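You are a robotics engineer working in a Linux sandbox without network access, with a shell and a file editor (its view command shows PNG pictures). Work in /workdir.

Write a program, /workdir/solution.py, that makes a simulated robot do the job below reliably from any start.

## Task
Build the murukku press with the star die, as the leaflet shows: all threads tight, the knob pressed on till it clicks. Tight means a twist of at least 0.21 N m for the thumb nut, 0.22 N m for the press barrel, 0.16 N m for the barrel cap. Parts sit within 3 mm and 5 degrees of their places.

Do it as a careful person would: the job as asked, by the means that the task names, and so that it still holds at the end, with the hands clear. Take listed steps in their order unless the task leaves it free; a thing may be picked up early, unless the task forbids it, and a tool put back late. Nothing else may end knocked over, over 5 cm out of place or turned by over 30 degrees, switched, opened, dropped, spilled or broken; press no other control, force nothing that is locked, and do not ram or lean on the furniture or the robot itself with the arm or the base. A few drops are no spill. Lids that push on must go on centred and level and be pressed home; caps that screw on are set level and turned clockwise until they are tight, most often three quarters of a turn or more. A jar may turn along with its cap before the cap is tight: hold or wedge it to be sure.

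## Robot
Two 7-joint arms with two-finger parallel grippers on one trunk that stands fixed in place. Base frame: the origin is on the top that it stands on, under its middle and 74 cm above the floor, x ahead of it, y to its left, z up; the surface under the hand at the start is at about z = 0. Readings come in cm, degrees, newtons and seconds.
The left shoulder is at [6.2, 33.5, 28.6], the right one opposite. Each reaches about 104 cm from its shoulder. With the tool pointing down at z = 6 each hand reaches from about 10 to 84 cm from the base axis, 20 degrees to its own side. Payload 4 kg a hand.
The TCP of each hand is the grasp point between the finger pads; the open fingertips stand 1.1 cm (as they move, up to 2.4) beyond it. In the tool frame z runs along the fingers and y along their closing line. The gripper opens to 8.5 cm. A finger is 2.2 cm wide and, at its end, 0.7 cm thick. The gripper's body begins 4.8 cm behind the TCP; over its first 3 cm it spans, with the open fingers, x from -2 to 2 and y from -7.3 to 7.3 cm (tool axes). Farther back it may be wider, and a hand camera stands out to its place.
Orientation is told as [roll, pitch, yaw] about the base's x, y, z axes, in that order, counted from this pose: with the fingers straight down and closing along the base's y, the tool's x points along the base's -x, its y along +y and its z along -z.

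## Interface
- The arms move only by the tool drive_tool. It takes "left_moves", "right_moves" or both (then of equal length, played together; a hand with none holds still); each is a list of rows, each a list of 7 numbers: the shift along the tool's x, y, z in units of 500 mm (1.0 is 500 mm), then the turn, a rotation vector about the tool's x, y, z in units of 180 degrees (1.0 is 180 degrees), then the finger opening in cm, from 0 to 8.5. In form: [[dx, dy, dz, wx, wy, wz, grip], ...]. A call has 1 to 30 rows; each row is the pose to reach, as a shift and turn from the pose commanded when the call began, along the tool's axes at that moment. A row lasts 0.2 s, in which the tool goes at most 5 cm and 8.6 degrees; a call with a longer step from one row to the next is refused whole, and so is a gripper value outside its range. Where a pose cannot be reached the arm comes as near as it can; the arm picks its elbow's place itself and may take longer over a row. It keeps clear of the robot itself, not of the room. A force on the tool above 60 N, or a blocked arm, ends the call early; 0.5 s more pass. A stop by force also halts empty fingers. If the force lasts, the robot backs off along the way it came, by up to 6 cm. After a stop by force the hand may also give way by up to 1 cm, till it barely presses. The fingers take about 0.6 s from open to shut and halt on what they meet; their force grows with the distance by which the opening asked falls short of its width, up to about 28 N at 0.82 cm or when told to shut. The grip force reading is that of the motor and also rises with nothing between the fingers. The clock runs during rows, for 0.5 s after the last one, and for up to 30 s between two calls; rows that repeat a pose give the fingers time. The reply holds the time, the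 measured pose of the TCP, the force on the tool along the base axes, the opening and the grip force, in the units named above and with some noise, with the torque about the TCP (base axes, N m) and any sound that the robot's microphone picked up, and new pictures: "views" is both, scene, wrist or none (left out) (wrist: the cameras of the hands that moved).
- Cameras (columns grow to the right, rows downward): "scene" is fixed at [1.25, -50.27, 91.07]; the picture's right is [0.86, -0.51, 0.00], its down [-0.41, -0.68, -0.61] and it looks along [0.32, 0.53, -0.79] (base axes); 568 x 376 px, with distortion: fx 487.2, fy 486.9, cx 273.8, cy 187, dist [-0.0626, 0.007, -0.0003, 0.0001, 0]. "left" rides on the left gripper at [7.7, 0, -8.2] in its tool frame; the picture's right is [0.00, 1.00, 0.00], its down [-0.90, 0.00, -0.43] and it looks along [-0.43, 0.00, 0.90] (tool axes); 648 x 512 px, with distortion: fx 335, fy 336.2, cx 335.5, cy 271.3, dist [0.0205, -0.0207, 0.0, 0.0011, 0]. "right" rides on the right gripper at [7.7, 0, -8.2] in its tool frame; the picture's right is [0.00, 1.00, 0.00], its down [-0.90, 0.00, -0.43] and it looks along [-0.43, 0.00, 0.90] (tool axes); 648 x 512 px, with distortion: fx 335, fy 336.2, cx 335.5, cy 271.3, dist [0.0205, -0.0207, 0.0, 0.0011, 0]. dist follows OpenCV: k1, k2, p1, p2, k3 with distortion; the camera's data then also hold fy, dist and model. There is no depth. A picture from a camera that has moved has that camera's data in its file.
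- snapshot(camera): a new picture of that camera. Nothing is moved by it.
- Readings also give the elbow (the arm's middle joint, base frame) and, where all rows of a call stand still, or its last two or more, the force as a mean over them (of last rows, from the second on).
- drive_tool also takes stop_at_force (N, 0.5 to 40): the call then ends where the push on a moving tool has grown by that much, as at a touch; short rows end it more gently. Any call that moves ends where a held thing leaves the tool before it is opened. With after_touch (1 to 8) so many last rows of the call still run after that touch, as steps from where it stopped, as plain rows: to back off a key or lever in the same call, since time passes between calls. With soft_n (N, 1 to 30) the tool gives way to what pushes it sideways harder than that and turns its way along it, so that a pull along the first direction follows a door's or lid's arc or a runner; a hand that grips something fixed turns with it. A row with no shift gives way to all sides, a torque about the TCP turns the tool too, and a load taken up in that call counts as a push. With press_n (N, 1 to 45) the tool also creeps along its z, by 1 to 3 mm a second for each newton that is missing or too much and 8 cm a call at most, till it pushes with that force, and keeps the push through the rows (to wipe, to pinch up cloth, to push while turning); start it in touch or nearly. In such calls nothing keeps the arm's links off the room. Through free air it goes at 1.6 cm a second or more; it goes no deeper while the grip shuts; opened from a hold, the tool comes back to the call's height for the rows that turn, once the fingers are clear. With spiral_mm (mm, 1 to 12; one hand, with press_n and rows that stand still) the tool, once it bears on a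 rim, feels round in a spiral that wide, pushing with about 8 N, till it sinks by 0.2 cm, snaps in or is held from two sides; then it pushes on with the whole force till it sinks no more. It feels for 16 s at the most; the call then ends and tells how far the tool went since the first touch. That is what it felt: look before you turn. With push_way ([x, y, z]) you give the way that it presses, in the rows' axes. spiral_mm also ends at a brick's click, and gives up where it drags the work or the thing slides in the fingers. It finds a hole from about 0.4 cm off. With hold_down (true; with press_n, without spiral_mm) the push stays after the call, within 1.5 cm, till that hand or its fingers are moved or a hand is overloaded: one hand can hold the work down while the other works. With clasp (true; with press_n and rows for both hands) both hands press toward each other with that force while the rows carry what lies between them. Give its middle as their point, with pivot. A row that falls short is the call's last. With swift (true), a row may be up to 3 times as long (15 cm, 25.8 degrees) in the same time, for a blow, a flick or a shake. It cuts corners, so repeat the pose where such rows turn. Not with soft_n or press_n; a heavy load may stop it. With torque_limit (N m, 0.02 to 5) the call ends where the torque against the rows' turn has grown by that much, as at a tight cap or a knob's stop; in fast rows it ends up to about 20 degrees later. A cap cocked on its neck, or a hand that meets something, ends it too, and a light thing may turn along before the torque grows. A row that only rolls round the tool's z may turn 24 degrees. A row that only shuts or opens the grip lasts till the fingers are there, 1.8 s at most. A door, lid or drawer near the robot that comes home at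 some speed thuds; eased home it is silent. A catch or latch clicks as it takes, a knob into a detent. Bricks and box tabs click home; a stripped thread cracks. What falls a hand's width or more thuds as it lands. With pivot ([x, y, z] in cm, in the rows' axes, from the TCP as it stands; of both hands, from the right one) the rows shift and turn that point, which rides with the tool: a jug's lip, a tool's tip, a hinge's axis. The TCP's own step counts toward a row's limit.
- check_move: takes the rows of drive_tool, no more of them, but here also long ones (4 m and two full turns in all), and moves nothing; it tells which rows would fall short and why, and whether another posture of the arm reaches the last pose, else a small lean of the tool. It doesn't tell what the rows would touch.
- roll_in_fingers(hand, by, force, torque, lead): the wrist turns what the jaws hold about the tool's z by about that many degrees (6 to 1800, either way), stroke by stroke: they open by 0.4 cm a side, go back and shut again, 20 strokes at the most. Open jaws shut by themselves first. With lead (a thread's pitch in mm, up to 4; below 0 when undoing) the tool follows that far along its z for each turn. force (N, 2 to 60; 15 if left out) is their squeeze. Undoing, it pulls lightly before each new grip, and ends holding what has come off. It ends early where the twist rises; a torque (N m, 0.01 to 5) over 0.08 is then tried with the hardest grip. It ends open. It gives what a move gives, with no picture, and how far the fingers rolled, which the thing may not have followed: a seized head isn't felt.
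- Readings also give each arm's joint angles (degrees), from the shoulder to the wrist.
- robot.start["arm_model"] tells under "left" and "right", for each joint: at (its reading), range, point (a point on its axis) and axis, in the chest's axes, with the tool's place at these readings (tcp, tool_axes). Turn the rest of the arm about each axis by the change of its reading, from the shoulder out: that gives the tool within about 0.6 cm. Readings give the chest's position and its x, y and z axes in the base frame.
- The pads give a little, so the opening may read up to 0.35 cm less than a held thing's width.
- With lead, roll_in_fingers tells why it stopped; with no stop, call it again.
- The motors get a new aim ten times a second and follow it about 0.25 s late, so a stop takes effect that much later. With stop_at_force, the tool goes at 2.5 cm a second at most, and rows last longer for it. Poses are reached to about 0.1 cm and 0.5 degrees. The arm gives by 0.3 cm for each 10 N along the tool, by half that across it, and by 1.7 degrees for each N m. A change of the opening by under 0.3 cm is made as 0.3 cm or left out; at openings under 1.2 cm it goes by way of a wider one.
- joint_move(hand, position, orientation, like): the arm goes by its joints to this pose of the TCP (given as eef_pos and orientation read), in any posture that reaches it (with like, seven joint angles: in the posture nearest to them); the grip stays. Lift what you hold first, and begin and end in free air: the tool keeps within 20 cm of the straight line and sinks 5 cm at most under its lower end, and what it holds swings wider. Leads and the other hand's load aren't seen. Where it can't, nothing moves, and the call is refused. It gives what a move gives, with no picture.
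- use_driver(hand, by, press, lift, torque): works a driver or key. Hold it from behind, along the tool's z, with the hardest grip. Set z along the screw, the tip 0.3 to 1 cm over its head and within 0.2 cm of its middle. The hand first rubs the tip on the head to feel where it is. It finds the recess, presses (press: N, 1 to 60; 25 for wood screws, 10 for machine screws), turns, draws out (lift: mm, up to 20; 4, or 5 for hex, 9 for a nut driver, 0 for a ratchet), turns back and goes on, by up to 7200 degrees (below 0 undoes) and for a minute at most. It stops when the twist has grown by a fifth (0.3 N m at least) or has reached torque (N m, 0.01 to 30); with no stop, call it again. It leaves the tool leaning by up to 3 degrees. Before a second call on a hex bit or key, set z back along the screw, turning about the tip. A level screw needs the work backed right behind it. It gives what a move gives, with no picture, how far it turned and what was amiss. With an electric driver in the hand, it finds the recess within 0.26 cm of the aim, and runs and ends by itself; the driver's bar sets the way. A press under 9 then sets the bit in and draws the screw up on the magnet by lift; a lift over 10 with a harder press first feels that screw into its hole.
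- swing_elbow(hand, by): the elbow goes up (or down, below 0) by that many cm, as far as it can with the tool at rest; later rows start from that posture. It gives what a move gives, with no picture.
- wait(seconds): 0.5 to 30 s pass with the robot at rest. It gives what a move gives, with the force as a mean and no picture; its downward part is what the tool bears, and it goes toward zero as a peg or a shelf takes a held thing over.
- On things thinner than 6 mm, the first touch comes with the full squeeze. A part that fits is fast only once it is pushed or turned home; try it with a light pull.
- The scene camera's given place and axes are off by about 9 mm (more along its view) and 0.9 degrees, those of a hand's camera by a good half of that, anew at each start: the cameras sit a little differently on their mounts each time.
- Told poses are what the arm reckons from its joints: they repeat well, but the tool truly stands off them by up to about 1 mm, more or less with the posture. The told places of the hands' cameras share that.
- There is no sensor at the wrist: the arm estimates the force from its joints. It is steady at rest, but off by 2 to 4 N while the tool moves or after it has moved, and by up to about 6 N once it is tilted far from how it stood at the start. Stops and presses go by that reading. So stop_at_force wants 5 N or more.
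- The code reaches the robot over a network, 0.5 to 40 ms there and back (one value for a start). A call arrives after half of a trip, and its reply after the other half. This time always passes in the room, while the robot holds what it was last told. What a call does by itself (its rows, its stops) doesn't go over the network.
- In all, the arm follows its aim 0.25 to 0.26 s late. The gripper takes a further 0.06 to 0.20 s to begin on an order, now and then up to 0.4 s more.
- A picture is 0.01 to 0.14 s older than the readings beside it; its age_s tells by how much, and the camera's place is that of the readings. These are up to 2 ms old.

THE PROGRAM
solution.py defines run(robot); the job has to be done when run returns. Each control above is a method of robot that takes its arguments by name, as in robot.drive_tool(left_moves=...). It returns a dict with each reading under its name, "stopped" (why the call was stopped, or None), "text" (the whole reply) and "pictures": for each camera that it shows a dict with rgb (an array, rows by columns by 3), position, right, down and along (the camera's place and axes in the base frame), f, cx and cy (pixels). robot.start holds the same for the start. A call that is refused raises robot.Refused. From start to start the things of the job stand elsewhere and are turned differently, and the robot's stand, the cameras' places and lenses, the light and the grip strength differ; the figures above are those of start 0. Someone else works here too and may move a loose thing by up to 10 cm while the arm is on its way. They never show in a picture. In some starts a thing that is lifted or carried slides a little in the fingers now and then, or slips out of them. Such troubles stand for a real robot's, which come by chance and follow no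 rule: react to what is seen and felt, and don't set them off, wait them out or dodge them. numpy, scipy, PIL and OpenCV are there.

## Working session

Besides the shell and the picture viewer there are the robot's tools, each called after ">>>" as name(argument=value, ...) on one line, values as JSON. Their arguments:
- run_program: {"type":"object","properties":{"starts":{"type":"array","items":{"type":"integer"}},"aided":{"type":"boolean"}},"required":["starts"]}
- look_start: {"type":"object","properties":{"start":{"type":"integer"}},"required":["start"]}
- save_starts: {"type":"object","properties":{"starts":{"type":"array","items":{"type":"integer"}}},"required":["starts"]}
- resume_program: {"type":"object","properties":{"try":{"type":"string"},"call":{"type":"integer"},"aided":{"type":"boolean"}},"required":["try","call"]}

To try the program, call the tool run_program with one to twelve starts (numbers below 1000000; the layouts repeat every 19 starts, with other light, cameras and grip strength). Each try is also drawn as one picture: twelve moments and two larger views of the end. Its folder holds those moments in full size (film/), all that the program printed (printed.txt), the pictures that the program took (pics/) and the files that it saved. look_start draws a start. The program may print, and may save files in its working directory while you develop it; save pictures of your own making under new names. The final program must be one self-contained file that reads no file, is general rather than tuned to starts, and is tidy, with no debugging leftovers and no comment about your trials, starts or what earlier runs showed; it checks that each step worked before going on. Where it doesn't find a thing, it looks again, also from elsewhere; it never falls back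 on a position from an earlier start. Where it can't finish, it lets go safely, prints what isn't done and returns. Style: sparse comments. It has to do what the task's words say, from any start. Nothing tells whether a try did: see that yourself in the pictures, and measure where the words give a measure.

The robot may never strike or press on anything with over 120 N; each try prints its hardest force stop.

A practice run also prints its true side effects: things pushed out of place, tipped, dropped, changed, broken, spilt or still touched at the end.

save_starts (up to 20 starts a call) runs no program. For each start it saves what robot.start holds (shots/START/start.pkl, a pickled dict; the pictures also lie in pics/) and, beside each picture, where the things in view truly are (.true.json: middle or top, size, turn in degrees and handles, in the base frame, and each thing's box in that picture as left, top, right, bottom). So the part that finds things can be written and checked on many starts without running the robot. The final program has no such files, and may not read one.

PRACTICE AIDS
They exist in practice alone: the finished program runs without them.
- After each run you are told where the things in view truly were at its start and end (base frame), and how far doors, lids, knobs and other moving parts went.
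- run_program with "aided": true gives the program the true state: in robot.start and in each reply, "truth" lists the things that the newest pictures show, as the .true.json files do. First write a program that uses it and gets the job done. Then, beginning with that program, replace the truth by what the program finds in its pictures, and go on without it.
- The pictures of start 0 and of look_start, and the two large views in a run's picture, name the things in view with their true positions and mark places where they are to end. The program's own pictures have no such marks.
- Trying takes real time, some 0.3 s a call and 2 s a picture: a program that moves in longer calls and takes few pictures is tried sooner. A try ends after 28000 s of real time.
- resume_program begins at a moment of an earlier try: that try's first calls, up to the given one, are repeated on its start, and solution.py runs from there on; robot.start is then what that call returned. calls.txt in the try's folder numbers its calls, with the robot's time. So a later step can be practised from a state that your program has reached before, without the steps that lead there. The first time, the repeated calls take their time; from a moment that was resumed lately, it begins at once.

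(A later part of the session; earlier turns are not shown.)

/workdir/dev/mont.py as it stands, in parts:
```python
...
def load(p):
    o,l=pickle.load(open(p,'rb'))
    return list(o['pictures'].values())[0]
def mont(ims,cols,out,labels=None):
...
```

View /workdir/my/a.jpg

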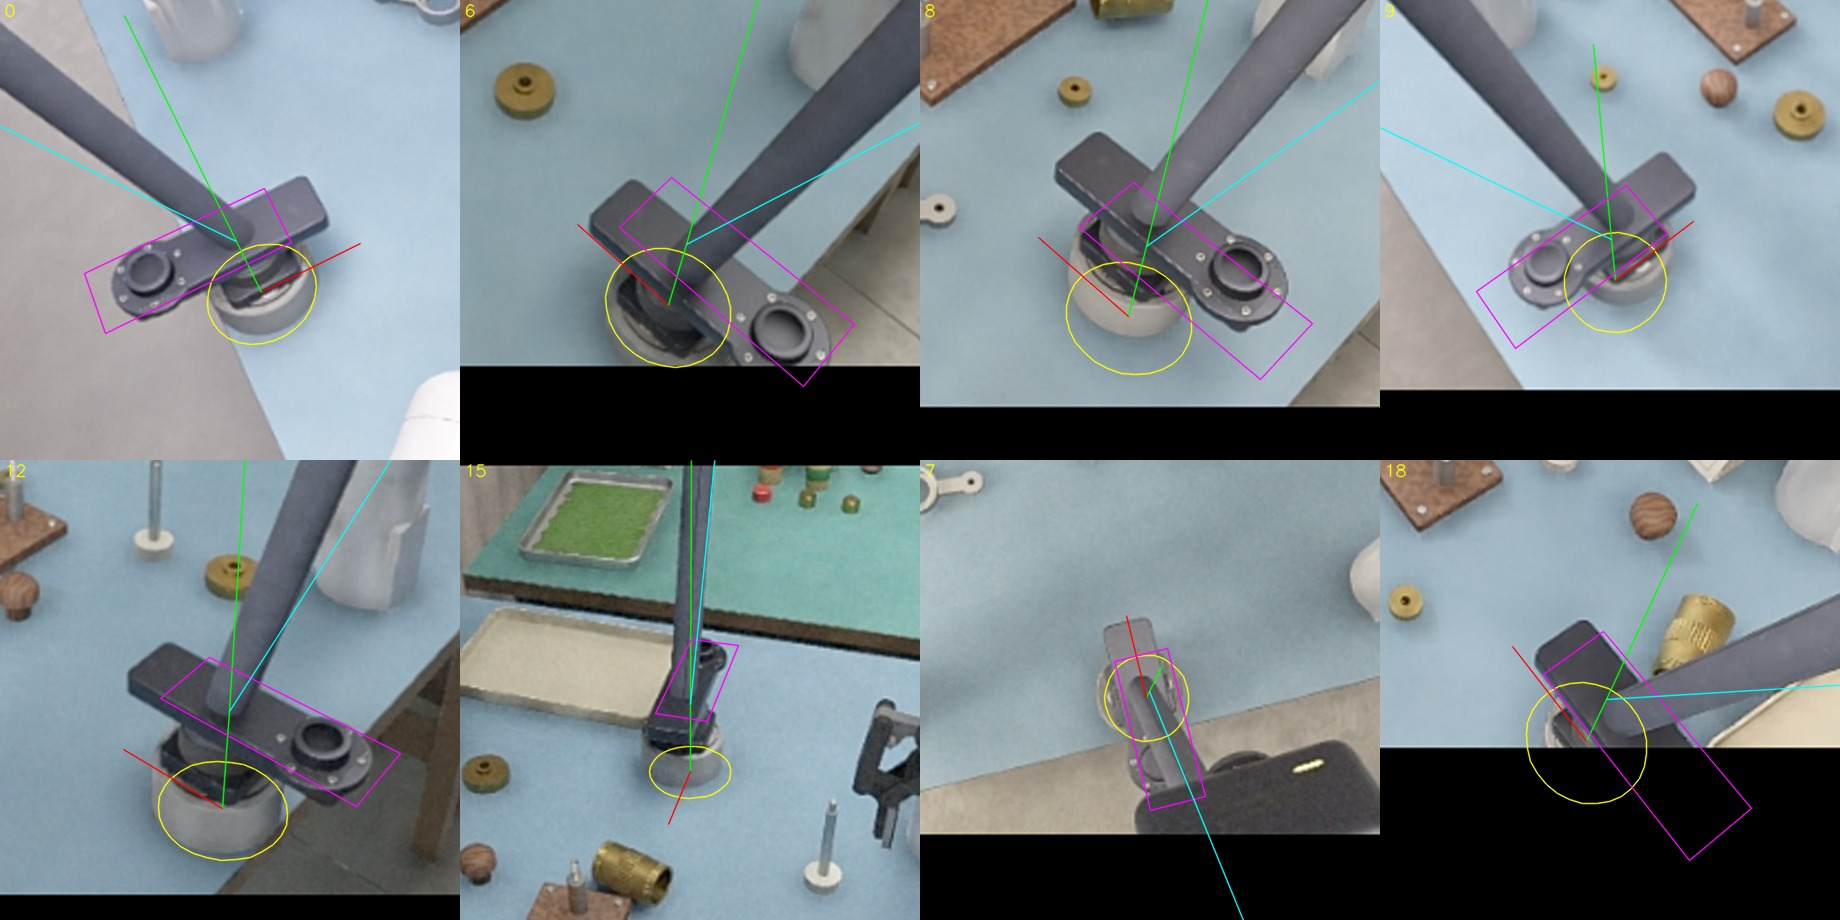

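```bash
cd /workdir; ls; ls src dev runs shots | head -80
```

```text
dev
my
pics
runs
shots
solution.py
src
start0
dev:
base0.py
kin0.py
meas.py
mont.py
script0.py
t.py

runs:
002_start0
003_start0
004_start0
005_start0
006_start0
007_start0
008_start0

shots:
0
1
10
11
12
13
14
15
16
17
18
2
3
4
5
6
7
8
9

src:
a_base.py
## mechanics (dev/script0.py = scripted test helper; run 005)
post top 6.2; yoke on posts: bottom 6.2. nut slides down to bottom z=8.05, then lead 1.25mm to 7.3 (6 turns). roll_in_fingers: 180deg strokes, 14deg/s net, orientation drifts 1deg/2turns.
spiral reply: stopped='...it sank and bears again, or is held from two sides; the commanded pose is now the measured one'
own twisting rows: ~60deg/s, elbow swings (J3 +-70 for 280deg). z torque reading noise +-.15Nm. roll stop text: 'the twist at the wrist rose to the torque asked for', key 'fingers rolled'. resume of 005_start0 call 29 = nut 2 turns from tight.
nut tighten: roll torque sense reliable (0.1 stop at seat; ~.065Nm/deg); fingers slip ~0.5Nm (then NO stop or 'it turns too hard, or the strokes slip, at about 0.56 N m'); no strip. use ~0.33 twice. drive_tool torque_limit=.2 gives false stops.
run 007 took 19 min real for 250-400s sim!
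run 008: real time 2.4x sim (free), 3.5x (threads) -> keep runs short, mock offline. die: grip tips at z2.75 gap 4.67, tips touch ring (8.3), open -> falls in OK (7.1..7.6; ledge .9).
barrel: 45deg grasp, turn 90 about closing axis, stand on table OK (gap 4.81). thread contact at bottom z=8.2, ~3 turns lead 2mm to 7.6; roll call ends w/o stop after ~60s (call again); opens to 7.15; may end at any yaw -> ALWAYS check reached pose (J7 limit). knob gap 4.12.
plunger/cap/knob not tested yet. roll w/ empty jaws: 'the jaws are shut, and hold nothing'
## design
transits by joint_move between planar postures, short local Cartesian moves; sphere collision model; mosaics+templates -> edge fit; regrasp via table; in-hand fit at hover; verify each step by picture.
```

```bash
cd /workdir; cat src/a_base.py; cat dev/kin0.py; cat dev/meas.py
```

```text
"""Assembles the murukku press. Lengths are in cm, angles in degrees."""
import itertools
import re

import cv2
import numpy as np
from scipy.optimize import least_squares
from scipy.spatial.transform import Rotation

X, Y, Z = np.eye(3)
HANDS = ('left', 'right')
DOWN = np.diag([-1.0, 1.0, -1.0])


class Trouble(Exception):
    """A step did not go as planned."""


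# ---------------------------------------------------------------- geometry

def unit(v):
    v = np.asarray(v, float)
    return v / (np.linalg.norm(v, axis=-1, keepdims=True) + 1e-12)


def spin(axis, degrees):
    a = np.radians(np.asarray(degrees, float))[..., None, None]
    x, y, z = axis
    k = np.array([[0, -z, y], [z, 0, -x], [-y, x, 0]], float)
    return np.eye(3) + np.sin(a) * k + (1 - np.cos(a)) * (k @ k)


def turn(vector):
    return Rotation.from_rotvec(vector, degrees=True).as_matrix()


def turn_vector(matrix):
    return Rotation.from_matrix(matrix).as_rotvec(degrees=True)


def angle(a, b):
    return np.degrees(np.arccos(np.clip(unit(a) @ unit(b), -1, 1)))


def align(a, b):
    """The smallest rotation that takes direction a to direction b."""
    return turn(unit(np.cross(a, b)) * angle(a, b))


def bearing(v):
    return np.degrees(np.arctan2(v[..., 1], v[..., 0]))


def wrap(degrees, period=360):
    return (degrees + period / 2) % period - period / 2


def apart(a, b):
    """Distance as seen from above."""
    return np.linalg.norm(np.asarray(a)[..., :2] - np.asarray(b)[..., :2], axis=-1)


class Pose:
    def __init__(self, p=(0, 0, 0), R=np.eye(3)):
        self.p, self.R = np.array(p, float), np.array(R, float)

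    def __matmul__(self, other):
        return Pose(self(other.p), self.R @ other.R)

    def __call__(self, points):
        return np.asarray(points, float) @ self.R.T + self.p

    def __add__(self, shift):
        return Pose(self.p + shift, self.R)

    def local(self, points):
        return (points - self.p) @ self.R

    def inverse(self):
        return Pose(-self.p @ self.R, self.R.T)

    @property
    def axis(self):
        return self.R[:, 2]

    @property
    def tilt(self):
        return angle(self.axis, Z)


# ---------------------------------------------------------------- shapes

class Lathe:
    """A body of revolution about an upright axis; the (r, z) outline runs anticlockwise."""
    CELL = 0.02

    def __init__(self, outline, x=0.0, y=0.0):
        self.outline, self.at = np.array(outline, float), np.array([x, y, 0.0])
        self.low = self.outline[:, 1].min() - 0.1
        cells = np.round((self.outline - [0, self.low]) / self.CELL).astype(np.int32)
        self.table = np.zeros(cells.max(0)[::-1] + 5, np.uint8)
        cv2.fillPoly(self.table, [cells], 1)

    def holds(self, points):
        r = np.hypot(points[..., 0] - self.at[0], points[..., 1] - self.at[1])
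        rows, columns = self.table.shape
        i = np.clip((points[..., 2] - self.low) / self.CELL + 0.5, 0, rows - 1).astype(int)
        return self.table[i, np.minimum(r / self.CELL + 0.5, columns - 1).astype(int)] > 0

    def faces(self):
        ends = np.roll(self.outline, -1, 0)
        return self.outline, ends, unit((ends - self.outline)[:, ::-1] * [1, -1])

    def edges(self, eye):
        """Points, tangents and outward directions of the rims and of the outline seen from eye."""
        starts, ends, normals = self.faces()
        eye = eye - self.at
        for a, b, n, before in zip(starts, ends, normals, np.roll(normals, 1, 0)):
            if a[0] > 0 and before[0] * n[1] - before[1] * n[0] > 0:
                out = spin(Z, np.linspace(0, 360, int(12 + 14 * a[0]), endpoint=False))[:, :, 0]
                m = unit(n + before)
                yield self.at + out * a[0] + Z * a[1], np.cross(Z, out), out * m[0] + Z * m[1]
            count = int(np.linalg.norm(b - a) / 0.33)
            if count and min(a[0], b[0]) > 0 and n[0] > 0.3:
                c = (a[0] - n[1] / n[0] * (eye[2] - a[1])) / (np.hypot(*eye[:2]) + 1e-9)
                if abs(c) < 1:
                    along = a + (b - a) * ((np.arange(count) + 0.5) / count)[:, None]
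                    for side in (-1, 1):
                        out = spin(Z, bearing(eye) + side * np.degrees(np.arccos(c)))[:, 0]
                        plane = np.array([out, Z])
                        yield (self.at + along @ plane, np.tile(unit(b - a) @ plane, (count, 1)),
                               np.tile(n @ plane, (count, 1)))

    def skin(self, pitch):
        for a, b, n in zip(*self.faces()):
            count = int(np.linalg.norm(b - a) / pitch + 0.7)
            for r, z in a + (b - a) * ((np.arange(count) + 0.5) / max(count, 1))[:, None]:
                out = spin(Z, np.linspace(0, 360, int(6.3 * r / pitch), endpoint=False))[:, :, 0]
                yield self.at + out * r + Z * z, out * n[0] + Z * n[1]


class Block:
    def __init__(self, length, width, low, high, x=0.0):
        self.at = np.array([x, 0, (low + high) / 2])
        self.half = np.array([length, width, high - low]) / 2

    def holds(self, points):
        return (np.abs(points - self.at) < self.half).all(-1)

    def edges(self, eye):
        for (along, across), side, level in itertools.product(((X, Y), (Y, X)), (-1, 1), (-1, 1)):
            count = int(self.half @ along * 4.1)
            corner = across * side + Z * level
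            steps = np.linspace(-0.9, 0.9, count)[:, None]
            yield (self.at + (corner + along * steps) * self.half, np.tile(along, (count, 1)),
                   np.tile(unit(corner), (count, 1)))

    def skin(self, pitch):
        for k, side in itertools.product(range(3), (-1, 1)):
            counts = np.maximum(1, (2 * self.half / pitch).astype(int))
            axes = [[side] if i == k else (np.arange(n) + 0.5) / n * 2 - 1 for i, n in enumerate(counts)]
            grid = np.array(list(itertools.product(*axes)))
            yield self.at + grid * self.half, np.tile(np.eye(3)[k] * side, (len(grid), 1))


def spin(axis, deg):
    a = np.radians(np.asarray(deg, float))[..., None, None]
    x, y, z = axis
    K = np.array([[0, -z, y], [z, 0, -x], [-y, x, 0]], float)
    return np.eye(3) + np.sin(a) * K + (1 - np.cos(a)) * (K @ K)
class Chain:
    def __init__(s, start, hand):
        m = start['arm_model'][hand]
        s.axis = np.array(m['axis'], float); s.axis /= np.linalg.norm(s.axis, axis=1)[:, None]
        chest = np.array(start['chest position'], float)
        s.point = np.array(m['point']) + chest
        s.tcp, s.tool = np.array(m['tcp']) + chest, np.array(m['tool_axes'], float).T
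        s.lo, s.hi = np.array(m['range'], float).T
        p, R, pts, ax = s.fk(-np.array([m['at']], float))
        s.tcp, s.tool, s.point, s.axis = p[0], R[0], pts[0], ax[0]
    def fk(s, q):
        R = np.tile(np.eye(3), (len(q), 1, 1)); t = np.zeros((len(q), 3)); pts = []; ax = []
        for i in range(7):
            pts.append(R @ s.point[i] + t); ax.append(R @ s.axis[i])
            R = R @ spin(s.axis[i], q[:, i]); t = pts[-1] - R @ s.point[i]
        return R @ s.tcp + t, R @ s.tool, np.stack(pts, 1), np.stack(ax, 1)
    def step(s, q, p, R, w=None, damp=1e-3):
        p0, Ra, pts, ax = s.fk(q)
        e = np.concatenate([(p - p0) / 30, Rot.from_matrix(R @ Ra.transpose(0, 2, 1)).as_rotvec()], 1)
        J = np.concatenate([np.cross(ax, p0[:, None] - pts) / 30, ax], 2)
        Jw = J if w is None else J * np.asarray(w)[..., None]
        dq = (Jw @ np.linalg.solve(J.transpose(0, 2, 1) @ Jw + damp * np.eye(6), e[..., None]))[..., 0]
        dq /= np.maximum(1, np.abs(dq).max(1, keepdims=True) / 0.6)
        return q + np.degrees(dq), np.linalg.norm(e, axis=1)
    def planar(s, p, R, q3=0):
        w = p - R[:, 2] * 31 - s.point[1]
        q = np.array([[np.degrees(np.arctan2(w[1], w[0])) * s.axis[0][2], 20, q3, 100, 0, 60, a] for a in (-120, 0, 120)], float)
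        for _ in range(25): q, e = s.step(q, p, R, [1, 1, 0, 1, 1, 1, 1])
        q = (q + 180) % 360 - 180
        k = np.argmin(e * 1e4 + np.abs(q[:, 4]))
        return q[k], e[k]
exec(open('src/a_base.py').read().replace('int(12 + 14 * a[0])','(20 if a[0]<.81 else 32 if a[0]<1.65 else 48)'))
import pickle,sys
sys.path.insert(0,'dev'); from mont import mont
np.set_printoptions(precision=3,suppress=True,linewidth=200)
class V:
    def __init__(s,f):
        o,l=pickle.load(open(f,'rb')); s.h=h=list(o['pictures'])[0]; s.pic=pic=o['pictures'][h]; s.name=f.split('/')[-1]
        s.Rc=np.c_[pic['right'],pic['down'],pic['along']]
        R=Rotation.from_euler('xyz',l[h+'_orientation'],degrees=True).as_matrix()@DOWN
        s.t=np.array(l[h+'_eef_pos'])+R@[7.7,0,-8.2]
        s.f=cv2.GaussianBlur(np.log(pic['rgb'].astype(np.float32)+40),(0,0),0.8)
    def cam(s,e): return Pose(s.t+s.Rc@e[:3],s.Rc@turn(e[3:]))
    def proj(s,e,P):
        pic=s.pic; Xc=s.cam(e).local(P); x,y=Xc[:,0]/Xc[:,2],Xc[:,1]/Xc[:,2]; k1,k2,p1,p2,k3=pic['dist']; r=np.minimum(x*x+y*y,2); q=1+k1*r+k2*r*r
        return np.c_[(x*q+2*p1*x*y+p2*(r+2*x*x))*pic['f']+pic['cx'],(y*q+p1*(r+2*y*y)+2*p2*x*y)*pic['fy']+pic['cy']]
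def tube(ri,ro,a,b,x=0,y=0): return Lathe([(ri,a),(ro,a),(ro,b),(ri,b)],x,y)
M={}
M['stand']=(dict(x=39,y=-10,yaw=90,bh=1.4,sr=.45,sh=1.6,px=7,pr=1.0,ph=6.1,tr=.4,th=8.8),lambda d:[Block(20,10,0,d['bh'])]+[tube(0,d['sr'],1,d['sh'],a*8.8,b*3.8) for a in(-1,1) for b in(-1,1)]+[Lathe([(0,1),(d['pr'],1),(d['pr'],d['ph']),(d['tr'],d['ph']),(d['tr'],d['th']-.08),(d['tr']-.08,d['th']),(0,d['th'])],a*d['px']) for a in(-1,1)],
  [f'runs/004_start0/cal_{h}{i}.pkl' for h in HANDS for i in range(7)]+[f'runs/003_start0/{a}_{b}.pkl' for a in('post','stand') for b in('obl','s1','s2')]+['runs/003_start0/cap_s2.pkl'])
fv=lambda n,k=('hi','top','obl','s1','s2'):[f'runs/003_start0/{n}_{b}.pkl' for b in k]
M['yoke']=(dict(x=30.5,y=21.7,yaw=-46,z=0,ro=2.9,h=2.1,ri=2.42,rc=2.6,lz=.6,lr=1.8,aw=1.8,ah=1.,er=1.4,eh=1.,hr=.46),lambda d:[Lathe([(d['lr'],0),(d['ro'],0),(d['ro'],d['h']),(d['rc'],d['h']),(d['ri'],d['h']-d['rc']+d['ri']),(d['ri'],d['lz']),(d['lr'],d['lz'])])]+[b for a in(-1,1) for b in(Block(3.6,d['aw'],0,d['ah'],a*4.4),tube(d['hr'],d['er'],0,d['eh'],a*7))],fv('yoke')+fv('nut',['obl','hi']))
M['nut']=(dict(x=43.5,y=16.9,z=0,r=1.5,h=1.6,hr=.4,b=.4),lambda d:[tube(d['hr'],d['r'],d['b'],d['h'])],fv('nut')+fv('die',['obl'])+fv('yoke',['top']))
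M['die']=(dict(x=53.9,y=9.8,z=0,r=2.38,h=3.1,c=.12),lambda d:[Lathe([(0,2.6),(d['r']-d['c'],2.6),(d['r'],2.6+d['c']),(d['r'],d['h']-d['c']),(d['r']-d['c'],d['h']),(0,d['h'])])],fv('die'))
M['cap']=(dict(x=29.7,y=-15.1,z=0,r=2.85,h=1.5,br=1.1,bh=2.2,hr=.64),lambda d:[Lathe([(2.4,0),(d['r'],0),(d['r'],d['h']),(d['br'],d['h']),(d['br'],d['bh']),(d['hr'],d['bh']),(d['hr'],1),(2.4,1)])],fv('cap')+fv('post',['obl','s1']))
M['plunger']=(dict(x=58.6,y=-43.1,r=2.,h=1.55,rr=.6,rh=10.8,tr=.4,th=12.2),lambda d:[Lathe([(0,0),(d['r'],0),(d['r'],d['h']),(d['rr'],d['h']),(d['rr'],d['rh']),(d['tr'],d['rh']),(d['tr'],d['th']-.12),(d['tr']-.12,d['th']),(0,d['th'])])],fv('plunger'))
M['knob']=(dict(x=41.5,y=-38.1,sr=1.3,z1=2.,r1=1.9,r2=2.1,z2=2.9,r3=1.3,z3=3.9),lambda d:[Lathe([(0,0),(d['sr'],0),(d['sr'],d['z1']),(d['r1'],d['z1']),(d['r2'],d['z2']),(d['r3'],d['z3']),(0,4)])],fv('knob')+fv('cap',['s2'])+fv('post',['s1']))
EYE={'right':np.array([.27,.05,-.95,-.43,-.24,-.3]),'left':np.array([.15,.02,-.5,-.27,.07,.14])}
FIX={('stand','bh'),('nut','h'),('cap','bh'),('die','h'),('yoke','h'),('die','r')}
def run(name,cal=False):
    d,mk,fs=M[name]; keys=list(d); vs=[V(f) for f in fs]; x=np.array([d[k] for k in keys],float); n=len(x)
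    x=np.r_[x,EYE['left'],EYE['right']]; x0=x.copy()
    def ev(x,vis=False):
        dd=dict(zip(keys,x)); bodies=mk(dd); P=Pose([dd['x'],dd['y'],dd.get('z',0)],spin(Z,dd.get('yaw',0))); out=[]
        for v in vs:
            e=x[n:n+6] if v.h=='left' else x[n+6:]; eye=P.local(v.cam(e).p)
            p,t,o=[np.vstack(a) for a in zip(*[k for b in bodies for k in b.edges(eye)])]
            uv=v.proj(e,P(p))
            if vis:
                ray=p[:,None]+o[:,None]*.04+unit(eye-p)[:,None]*np.geomspace(.03,12,70)[:,None]
                ok=~np.any([b.holds(ray).any(1) for b in bodies],0)&(uv>8).all(1)&(uv[:,0]<640)&((uv[:,1]<320)|((uv[:,1]<470)&(abs(uv[:,0]-332)<100)))
                tt=unit(v.proj(e,P(p+t*.02))-uv); out.append((uv,tt[:,::-1]*[1,-1],ok))
            else: out.append(uv)
        return out
    for rad in [4,3,3,2,2,2,2]:
        base=ev(x,True); Js=[[] for v in vs]; free=len(x) if cal else n
        for k in range(free):
            for hh in (1e-4,-1e-4):
                u=ev(x+np.eye(len(x))[k]*hh)
                if all(a.shape==b[0].shape for a,b in zip(u,base)): break
            for j in range(len(vs)): Js[j].append(((u[j]-base[j][0])*base[j][1]).sum(1)/hh)
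        A=[];B=[];W=[]
        for v,(uv,nn,ok),J in zip(vs,base,Js):
            s=np.arange(-rad-1,rad+1.01,.25); g=(uv[:,None]+nn[:,None]*s[:,None]).astype(np.float32)
            pr=cv2.remap(v.f,g[...,0],g[...,1],cv2.INTER_CUBIC); gr=np.linalg.norm(pr[:,8:]-pr[:,:-8],axis=2); s=s[4:-4]
            k=np.argmax(gr*np.exp(-(s/rad)**2/2)*np.pad((gr[:,1:-1]>=gr[:,2:])&(gr[:,1:-1]>=gr[:,:-2]),((0,0),(1,1))),1); st=gr[np.arange(len(k)),k]*(k>0)
            A.append(np.array(J).T[ok]);B.append(s[k][ok]);W.append(np.clip((st[ok]-.04)/.15,0,1))
        A=np.vstack(A);B=np.concatenate(B);W=np.concatenate(W); dx=np.zeros(free)
        for it in range(8):
            w=W/(1+((B-A@dx)/(rad/3))**2); dx=np.linalg.solve((A.T*w)@A+np.diag([1e9 if (name,k) in FIX else 100 for k in (keys+['']*12)[:free]]),(A.T*w)@B)
        x[:free]+=dx
    print(name,{k:round(float(a),3) for k,a in zip(keys,x)},x[n:] if cal else '',np.median(abs(B[W>.5])))
    if cal: EYE['left'],EYE['right']=x[n:n+6],x[n+6:]
    ims=[]
    for v,(uv,nn,ok) in zip(vs,ev(x,True)):
        if ok.sum()<5: continue
        c=(uv[ok].min(0)+uv[ok].max(0))/2; f=440/(np.ptp(uv[ok],axis=0).max()+10)
        im=cv2.warpAffine(v.pic['rgb'][...,::-1],np.c_[np.eye(2)*f,230-c*f],(460,460),flags=cv2.INTER_CUBIC)
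        for q in (uv[ok]-c)*f+230: cv2.circle(im,tuple(np.round(q).astype(int).tolist()),1,(0,0,255),-1)
        ims.append(im)
    return ims
if __name__=='__main__':
    a=run('stand',True); ims=[a[-2],a[-5]]
    for k in list(M)[1:]:
        a=run(k); ims+=[a[3]]+([a[-2]] if k in('knob','yoke','plunger') else [])+([a[1]] if k=='yoke' else [])
    mont(ims,4,'my/a.jpg')
```

View /workdir/start0/pics/000_scene.png

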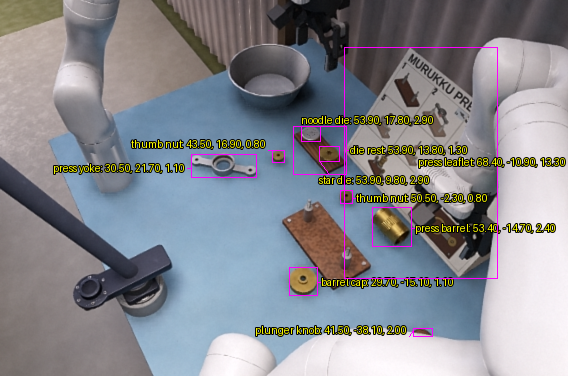

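```bash
cd /workdir; cat dev/base0.py dev/script0.py dev/mont.py; ls shots/0 shots/0/pics runs/008_start0; python3 - <<'E'
import json,glob
for s in range(19):
    d={}
    for f in glob.glob(f'shots/{s}/pics/*.true.json'):
        for t in json.load(open(f))['things']: d[t['name']+str([round(v) for v in t['centre'][:2]])]=t
    print(s,'; '.join(f"{t['name'][:11]}({t['centre'][0]:.0f},{t['centre'][1]:.0f},{t.get('yaw',0):.0f})" for t in sorted(d.values(),key=lambda t:t['name'])))
E
```

```text
import numpy as np, cv2, pickle
from scipy.spatial.transform import Rotation as Rot
R0=np.diag([-1.,1,-1])
def rpy(r,p,y): return Rot.from_euler('xyz',[r,p,y],degrees=True).as_matrix()@R0
class B:
    def __init__(s,robot):
        s.r=robot; s.last=robot.start; s.n=0
    def pose(s,h):
        return np.array(s.last[h+'_eef_pos'],float), rpy(*s.last[h+'_orientation'])
    def move(s,h,p,R,g,views=None,step=4.5,ang=8,**kw):
        p=np.array(p,float)
        while True:
            p0,Ra=s.pose(h)
            d=Ra.T@(p-p0); w=Rot.from_matrix(Ra.T@R).as_rotvec(degrees=True)
            n=int(max(1,np.ceil(np.linalg.norm(d)/step),np.ceil(np.linalg.norm(w)/ang)))
            rows=[[*(d*i/n/50),*(w*i/n/180),g] for i in range(1,min(n,30)+1)]
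            rows=[[float(x) for x in r] for r in rows]
            k=dict(kw)
            if views and n<=30: k['views']=views
            s.last=s.r.drive_tool(**{h+'_moves':rows},**k)
            if n<=30 or s.last['stopped']: return s.last
    def snap(s,h,name):
        o=s.r.snapshot(camera=h)
        pickle.dump((o,s.last),open(name+'.pkl','wb'))
        return o
import time; T0=time.time()
np.set_printoptions(precision=2,suppress=True,linewidth=200)
class S(B):
    def __init__(s,robot):
        B.__init__(s,robot); st=pickle.load(open('/workdir/shots/0/start.pkl','rb')) if 'arm_model' not in robot.start else robot.start
        s.C={h:Chain(st,h) for h in('left','right')}; s.cmd={h:s.pose(h) for h in s.C}; s.g={h:s.last[h+'_finger_gap'] for h in s.C}
    def show(s,h,tag):
        o=s.last
        print(tag,'real',round(time.time()-T0),'t',o['t'],o[h+'_eef_pos'],o[h+'_orientation'],'F',o[h+'_force'],o[h+'_ft_torque'],'g',o[h+'_finger_gap'],o[h+'_finger_force'],{k:v for k,v in o.items() if not k.startswith(('left','right','chest')) and k not in('t','text','pictures','truth') and not k.startswith('stopped in') and v})
    def jm(s,h,p,R,q3=0):
        p=np.array(p,float); q,e=s.C[h].planar(p,R,q3)
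        s.last=s.r.joint_move(hand=h,position=p.tolist(),orientation=Rot.from_matrix(R@R0).as_euler('xyz',degrees=True).tolist(),like=np.clip(q,-174,174).tolist()); s.cmd[h]=p,R
    def go(s,h,p=None,R=None,g=None,step=4.5,hold=0,tag=None,z=None,ang=8,**kw):
        p0,Ra=s.cmd[h]; p=p0.copy() if p is None else np.array(p,float); R=Ra if R is None else R
        if z is not None: p[2]=z
        if g is not None: s.g[h]=g
        d=Ra.T@(p-p0); w=Rot.from_matrix(Ra.T@R).as_rotvec(degrees=True)
        n=int(max(1,np.ceil(np.linalg.norm(d)/step),np.ceil(np.linalg.norm(w)/ang)))
        rows=[[float(x) for x in (*(d*i/n/50),*(w*i/n/180),min(8.5,s.g[h]))] for i in list(range(1,n+1))+[n]*hold]
        s.last=s.r.drive_tool(**{h+'_moves':rows},**kw); s.cmd[h]=p,R
        if s.last['stopped'] or 'press_n' in kw:
            p=p.copy(); k=0 if 'spiral_mm' in kw or 'soft_n' in kw else 2; p[k:]=s.pose(h)[0][k:]; s.cmd[h]=p,(s.pose(h)[1] if s.last['stopped'] and np.linalg.norm(w)>1 else R)
        if tag: s.show(h,tag)
    def roll(s,h,**kw):
        s.last=s.r.roll_in_fingers(hand=h,**kw); s.cmd[h]=s.pose(h); s.g[h]=s.last[h+'_finger_gap']; s.show(h,'roll')
    def truth(s,h,name):
        o=s.snap(h,name); t=o['truth']; t=t['things'] if isinstance(t,dict) else t
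        print(name,[(a['name'],a['centre'],a['yaw'],a['tilt'],a['foot_top_z']) for a in t if a['centre'][2]>3.2 and a['name'] not in('press leaflet','dough basin')])
import cv2,pickle,numpy as np,sys,glob
def load(p):
    o,l=pickle.load(open(p,'rb'))
    return list(o['pictures'].values())[0]
def mont(ims,cols,out,labels=None):
    h=max(i.shape[0] for i in ims); w=max(i.shape[1] for i in ims)
    t=[]
    for k,i in enumerate(ims):
        c=np.zeros((h,w,3),np.uint8); c[:i.shape[0],:i.shape[1]]=i
        if labels: cv2.putText(c,str(labels[k]),(4,16),0,0.55,(0,255,255),1,cv2.LINE_AA)
        t.append(c)
    while len(t)%cols: t.append(t[0]*0)
    cv2.imwrite(out,np.vstack([np.hstack(t[i:i+cols]) for i in range(0,len(t),cols)]),[cv2.IMWRITE_JPEG_QUALITY,92])
runs/008_start0:
bar_above.pkl
bar_down.pkl
bar_down2.pkl
bar_hand.pkl
bar_hand2.pkl
bar_pre.pkl
bar_tight.pkl
bar_up.pkl
calls.txt
cap_above.pkl
cap_down.pkl
cap_hand.pkl
cap_tight.pkl
die_above.pkl
die_down.pkl
die_hand.pkl
die_in.pkl
end.pkl
film
film.png
kn_10.pkl
kn_20.pkl
kn_30.pkl
kn_42.pkl
kn_above.pkl
kn_down.pkl
kn_hand.pkl
pics
pl_above.pkl
pl_hand.pkl
pl_in.pkl
pl_pre.pkl
printed.txt
solution.py

shots/0:
pics
start.pkl

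shots/0/pics:
000_left.json
000_left.png
000_left.true.json
000_right.json
000_right.png
000_right.true.json
000_scene.json
000_scene.png
000_scene.true.json
0 barrel cap(30,-15,81); die rest(54,14,-90); murukku tra(55,-60,-2); noodle die(54,18,-90); plunger(59,-43,67); plunger kno(42,-38,154); press barre(53,-15,-88); press leafl(68,-11,-91); press yoke(30,22,-46); star die(54,10,-90); thumb nut(44,17,69); thumb nut(50,-2,18)
1 barrel cap(44,-1,52); die rest(41,38,-71); dough basin(45,70,-90); noodle die(39,42,-71); plunger(26,-8,-121); plunger kno(17,3,117); press barre(39,15,140); press leafl(60,28,-90); press yoke(19,40,-62); star die(42,34,-71); thumb nut(19,20,-56); thumb nut(40,25,108)
2 barrel cap(44,-2,39); die rest(54,44,-90); dough basin(55,70,-90); noodle die(54,48,-90); plunger(26,4,61); plunger kno(25,23,-122); press barre(48,13,170); press leafl(69,23,-91); press yoke(39,42,29); star die(54,40,-90); thumb nut(53,27,117); thumb nut(26,53,-50)
3 barrel cap(24,-7,-76); die rest(53,12,-79); noodle die(52,16,-79); plunger(50,-9,-117); plunger kno(47,-39,59); press barre(41,-28,28); press leafl(68,-17,-90); press yoke(24,13,-177); star die(54,8,-79); thumb nut(53,-2,142); thumb nut(39,16,85)
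4 barrel cap(26,1,-31); die rest(61,13,-83); dough basin(55,40,-90); noodle die(60,17,-83); plunger(50,-17,-148); plunger kno(22,-12,82); press barre(51,-35,120); press leafl(69,-18,-89); press yoke(33,17,-103); star die(61,9,-83); thumb nut(38,4,29); thumb nut(46,14,46)
5 barrel cap(46,7,178); die rest(54,14,-90); dough basin(55,40,-90); noodle die(54,18,-90); plunger(37,-31,25); plunger kno(53,-42,-59); press barre(46,-36,-82); press leafl(68,-12,-89); press yoke(28,15,-18); star die(54,10,-90); thumb nut(28,-6,149); thumb nut(46,22,39)
6 barrel cap(24,-8,-128); die rest(50,16,-73); noodle die(49,20,-73); plunger(41,-24,121); plunger kno(42,-45,141); press barre(52,-11,24); press leafl(69,-8,-87); press yoke(24,12,-175); star die(51,12,-73); thumb nut(55,-1,-176); thumb nut(40,8,4)
7 barrel cap(42,7,59); die rest(63,12,-68); dough basin(55,40,-90); noodle die(61,16,-68); plunger(35,-32,-21); plunger kno(33,-24,-121); press barre(31,-15,-102); press leafl(60,-21,-86); press yoke(30,21,-94); star die(64,8,-68); thumb nut(31,-1,-13); thumb nut(47,21,54)
8 barrel cap(42,-24,-142); die rest(42,9,-77); dough basin(45,40,-90); murukku tra(45,-60,-2); noodle die(42,13,-77); plunger(34,-34,149); plunger kno(24,-41,-33); press barre(20,-24,-124); press leafl(59,-8,-89); press yoke(19,13,50); star die(43,5,-77); thumb nut(16,-11,24); thumb nut(38,22,-92)
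9 barrel cap(25,0,174); die rest(42,37,-90); dough basin(45,70,-90); noodle die(42,41,-90); plunger(24,-13,180); plunger kno(20,8,111); press barre(42,21,9); press leafl(58,17,-89); press yoke(17,39,-97); star die(42,33,-90); thumb nut(28,37,20); thumb nut(11,18,-152)
10 barrel cap(48,-11,168); die rest(42,5,-90); dough basin(50,35,-90); murukku tra(50,-65,-2); noodle die(42,9,-90); plunger(38,-43,44); plunger kno(38,-34,-115); press barre(20,-26,-57); press leafl(65,-20,-88); press yoke(22,4,-76); star die(42,1,-90); thumb nut(24,-9,-67); thumb nut(27,16,34)
11 barrel cap(27,-20,77); die rest(47,18,-56); dough basin(55,40,-90); murukku tra(55,-60,-2); noodle die(44,21,-56); plunger(54,-8,180); plunger kno(43,-30,-170); press barre(44,-39,35); press leafl(69,-2,-87); press yoke(23,18,126); star die(49,14,-56); thumb nut(47,1,175); thumb nut(23,-11,85)
12 barrel cap(16,-24,-56); die rest(53,7,-106); dough basin(55,40,-90); noodle die(54,11,-106); plunger(25,-23,-32); plunger kno(28,-7,-25); press barre(53,-13,28); press leafl(70,-21,-91); press yoke(26,14,-135); star die(52,3,-106); thumb nut(46,-23,110); thumb nut(47,-5,155)
13 barrel cap(60,-35,7); die rest(55,14,-88); dough basin(55,40,-90); noodle die(54,18,-88); plunger(25,-12,91); plunger kno(36,-34,46); press barre(46,-41,-94); press leafl(70,-8,-91); press yoke(49,-5,-97); star die(55,10,-88); thumb nut(49,-27,-130); thumb nut(38,23,74)
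14 barrel cap(53,-22,58); die rest(48,19,-67); noodle die(46,23,-67); plunger(43,-29,5); plunger kno(57,-37,-149); press barre(54,-7,-58); press leafl(70,-10,-91); press yoke(24,14,-90); star die(49,16,-67); thumb nut(36,7,79); thumb nut(25,-0,-166)
15 barrel cap(9,-22,16); die rest(63,-15,178); noodle die(67,-15,178); plunger(16,20,-75); plunger kno(25,-17,164); press barre(22,0,73); press leafl(35,-35,-180); press yoke(41,13,161); star die(59,-14,178); thumb nut(35,-14,86); thumb nut(54,14,163)
16 barrel cap(35,-7,-64); die rest(38,34,-90); dough basin(40,60,-90); noodle die(38,38,-90); plunger(23,-14,-135); plunger kno(45,-19,131); press barre(13,-2,-167); press leafl(54,12,-90); press yoke(5,14,141); star die(38,30,-90); thumb nut(38,11,-44); thumb nut(20,28,45)
17 barrel cap(9,-15,147); die rest(30,28,-109); noodle die(32,32,-109); plunger(36,-20,70); plunger kno(22,-21,-30); press barre(33,-10,-176); press leafl(54,6,-90); press yoke(5,14,-86); star die(29,25,-109); thumb nut(35,3,-152); thumb nut(13,22,-36)
18 barrel cap(39,-18,26); die rest(64,-16,-174); dough basin(85,-20,180); noodle die(68,-15,-174); plunger(24,-15,-108); plunger kno(14,-17,-70); press barre(2,-12,116); press leafl(35,-35,180); press yoke(63,-3,-176); star die(60,-16,-174); thumb nut(20,6,50); thumb nut(47,18,84)
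```

```bash
cd /workdir; python3 - <<'E'
import sys; sys.path.insert(0,'dev')
from mont import *
fs=['runs/004_start0/cal_left0.pkl','runs/004_start0/cal_left3.pkl','runs/004_start0/cal_right0.pkl','runs/005_start0/yoke_hand.pkl','runs/005_start0/yoke_above.pkl','runs/005_start0/nut_above.pkl','runs/008_start0/die_above.pkl','runs/008_start0/bar_above.pkl','runs/008_start0/kn_hand.pkl']
mont([load(f)['rgb'][...,::-1] for f in fs],3,'my/a.jpg',[f.split('/')[-1] for f in fs])
fs=[f'shots/{s}/pics/000_scene.png' for s in (1,8,9,15,16,17,18,7,12)]
mont([cv2.imread(f) for f in fs],3,'my/b.jpg',[f.split('/')[1] for f in fs])
E
```

```text
(no output)
```

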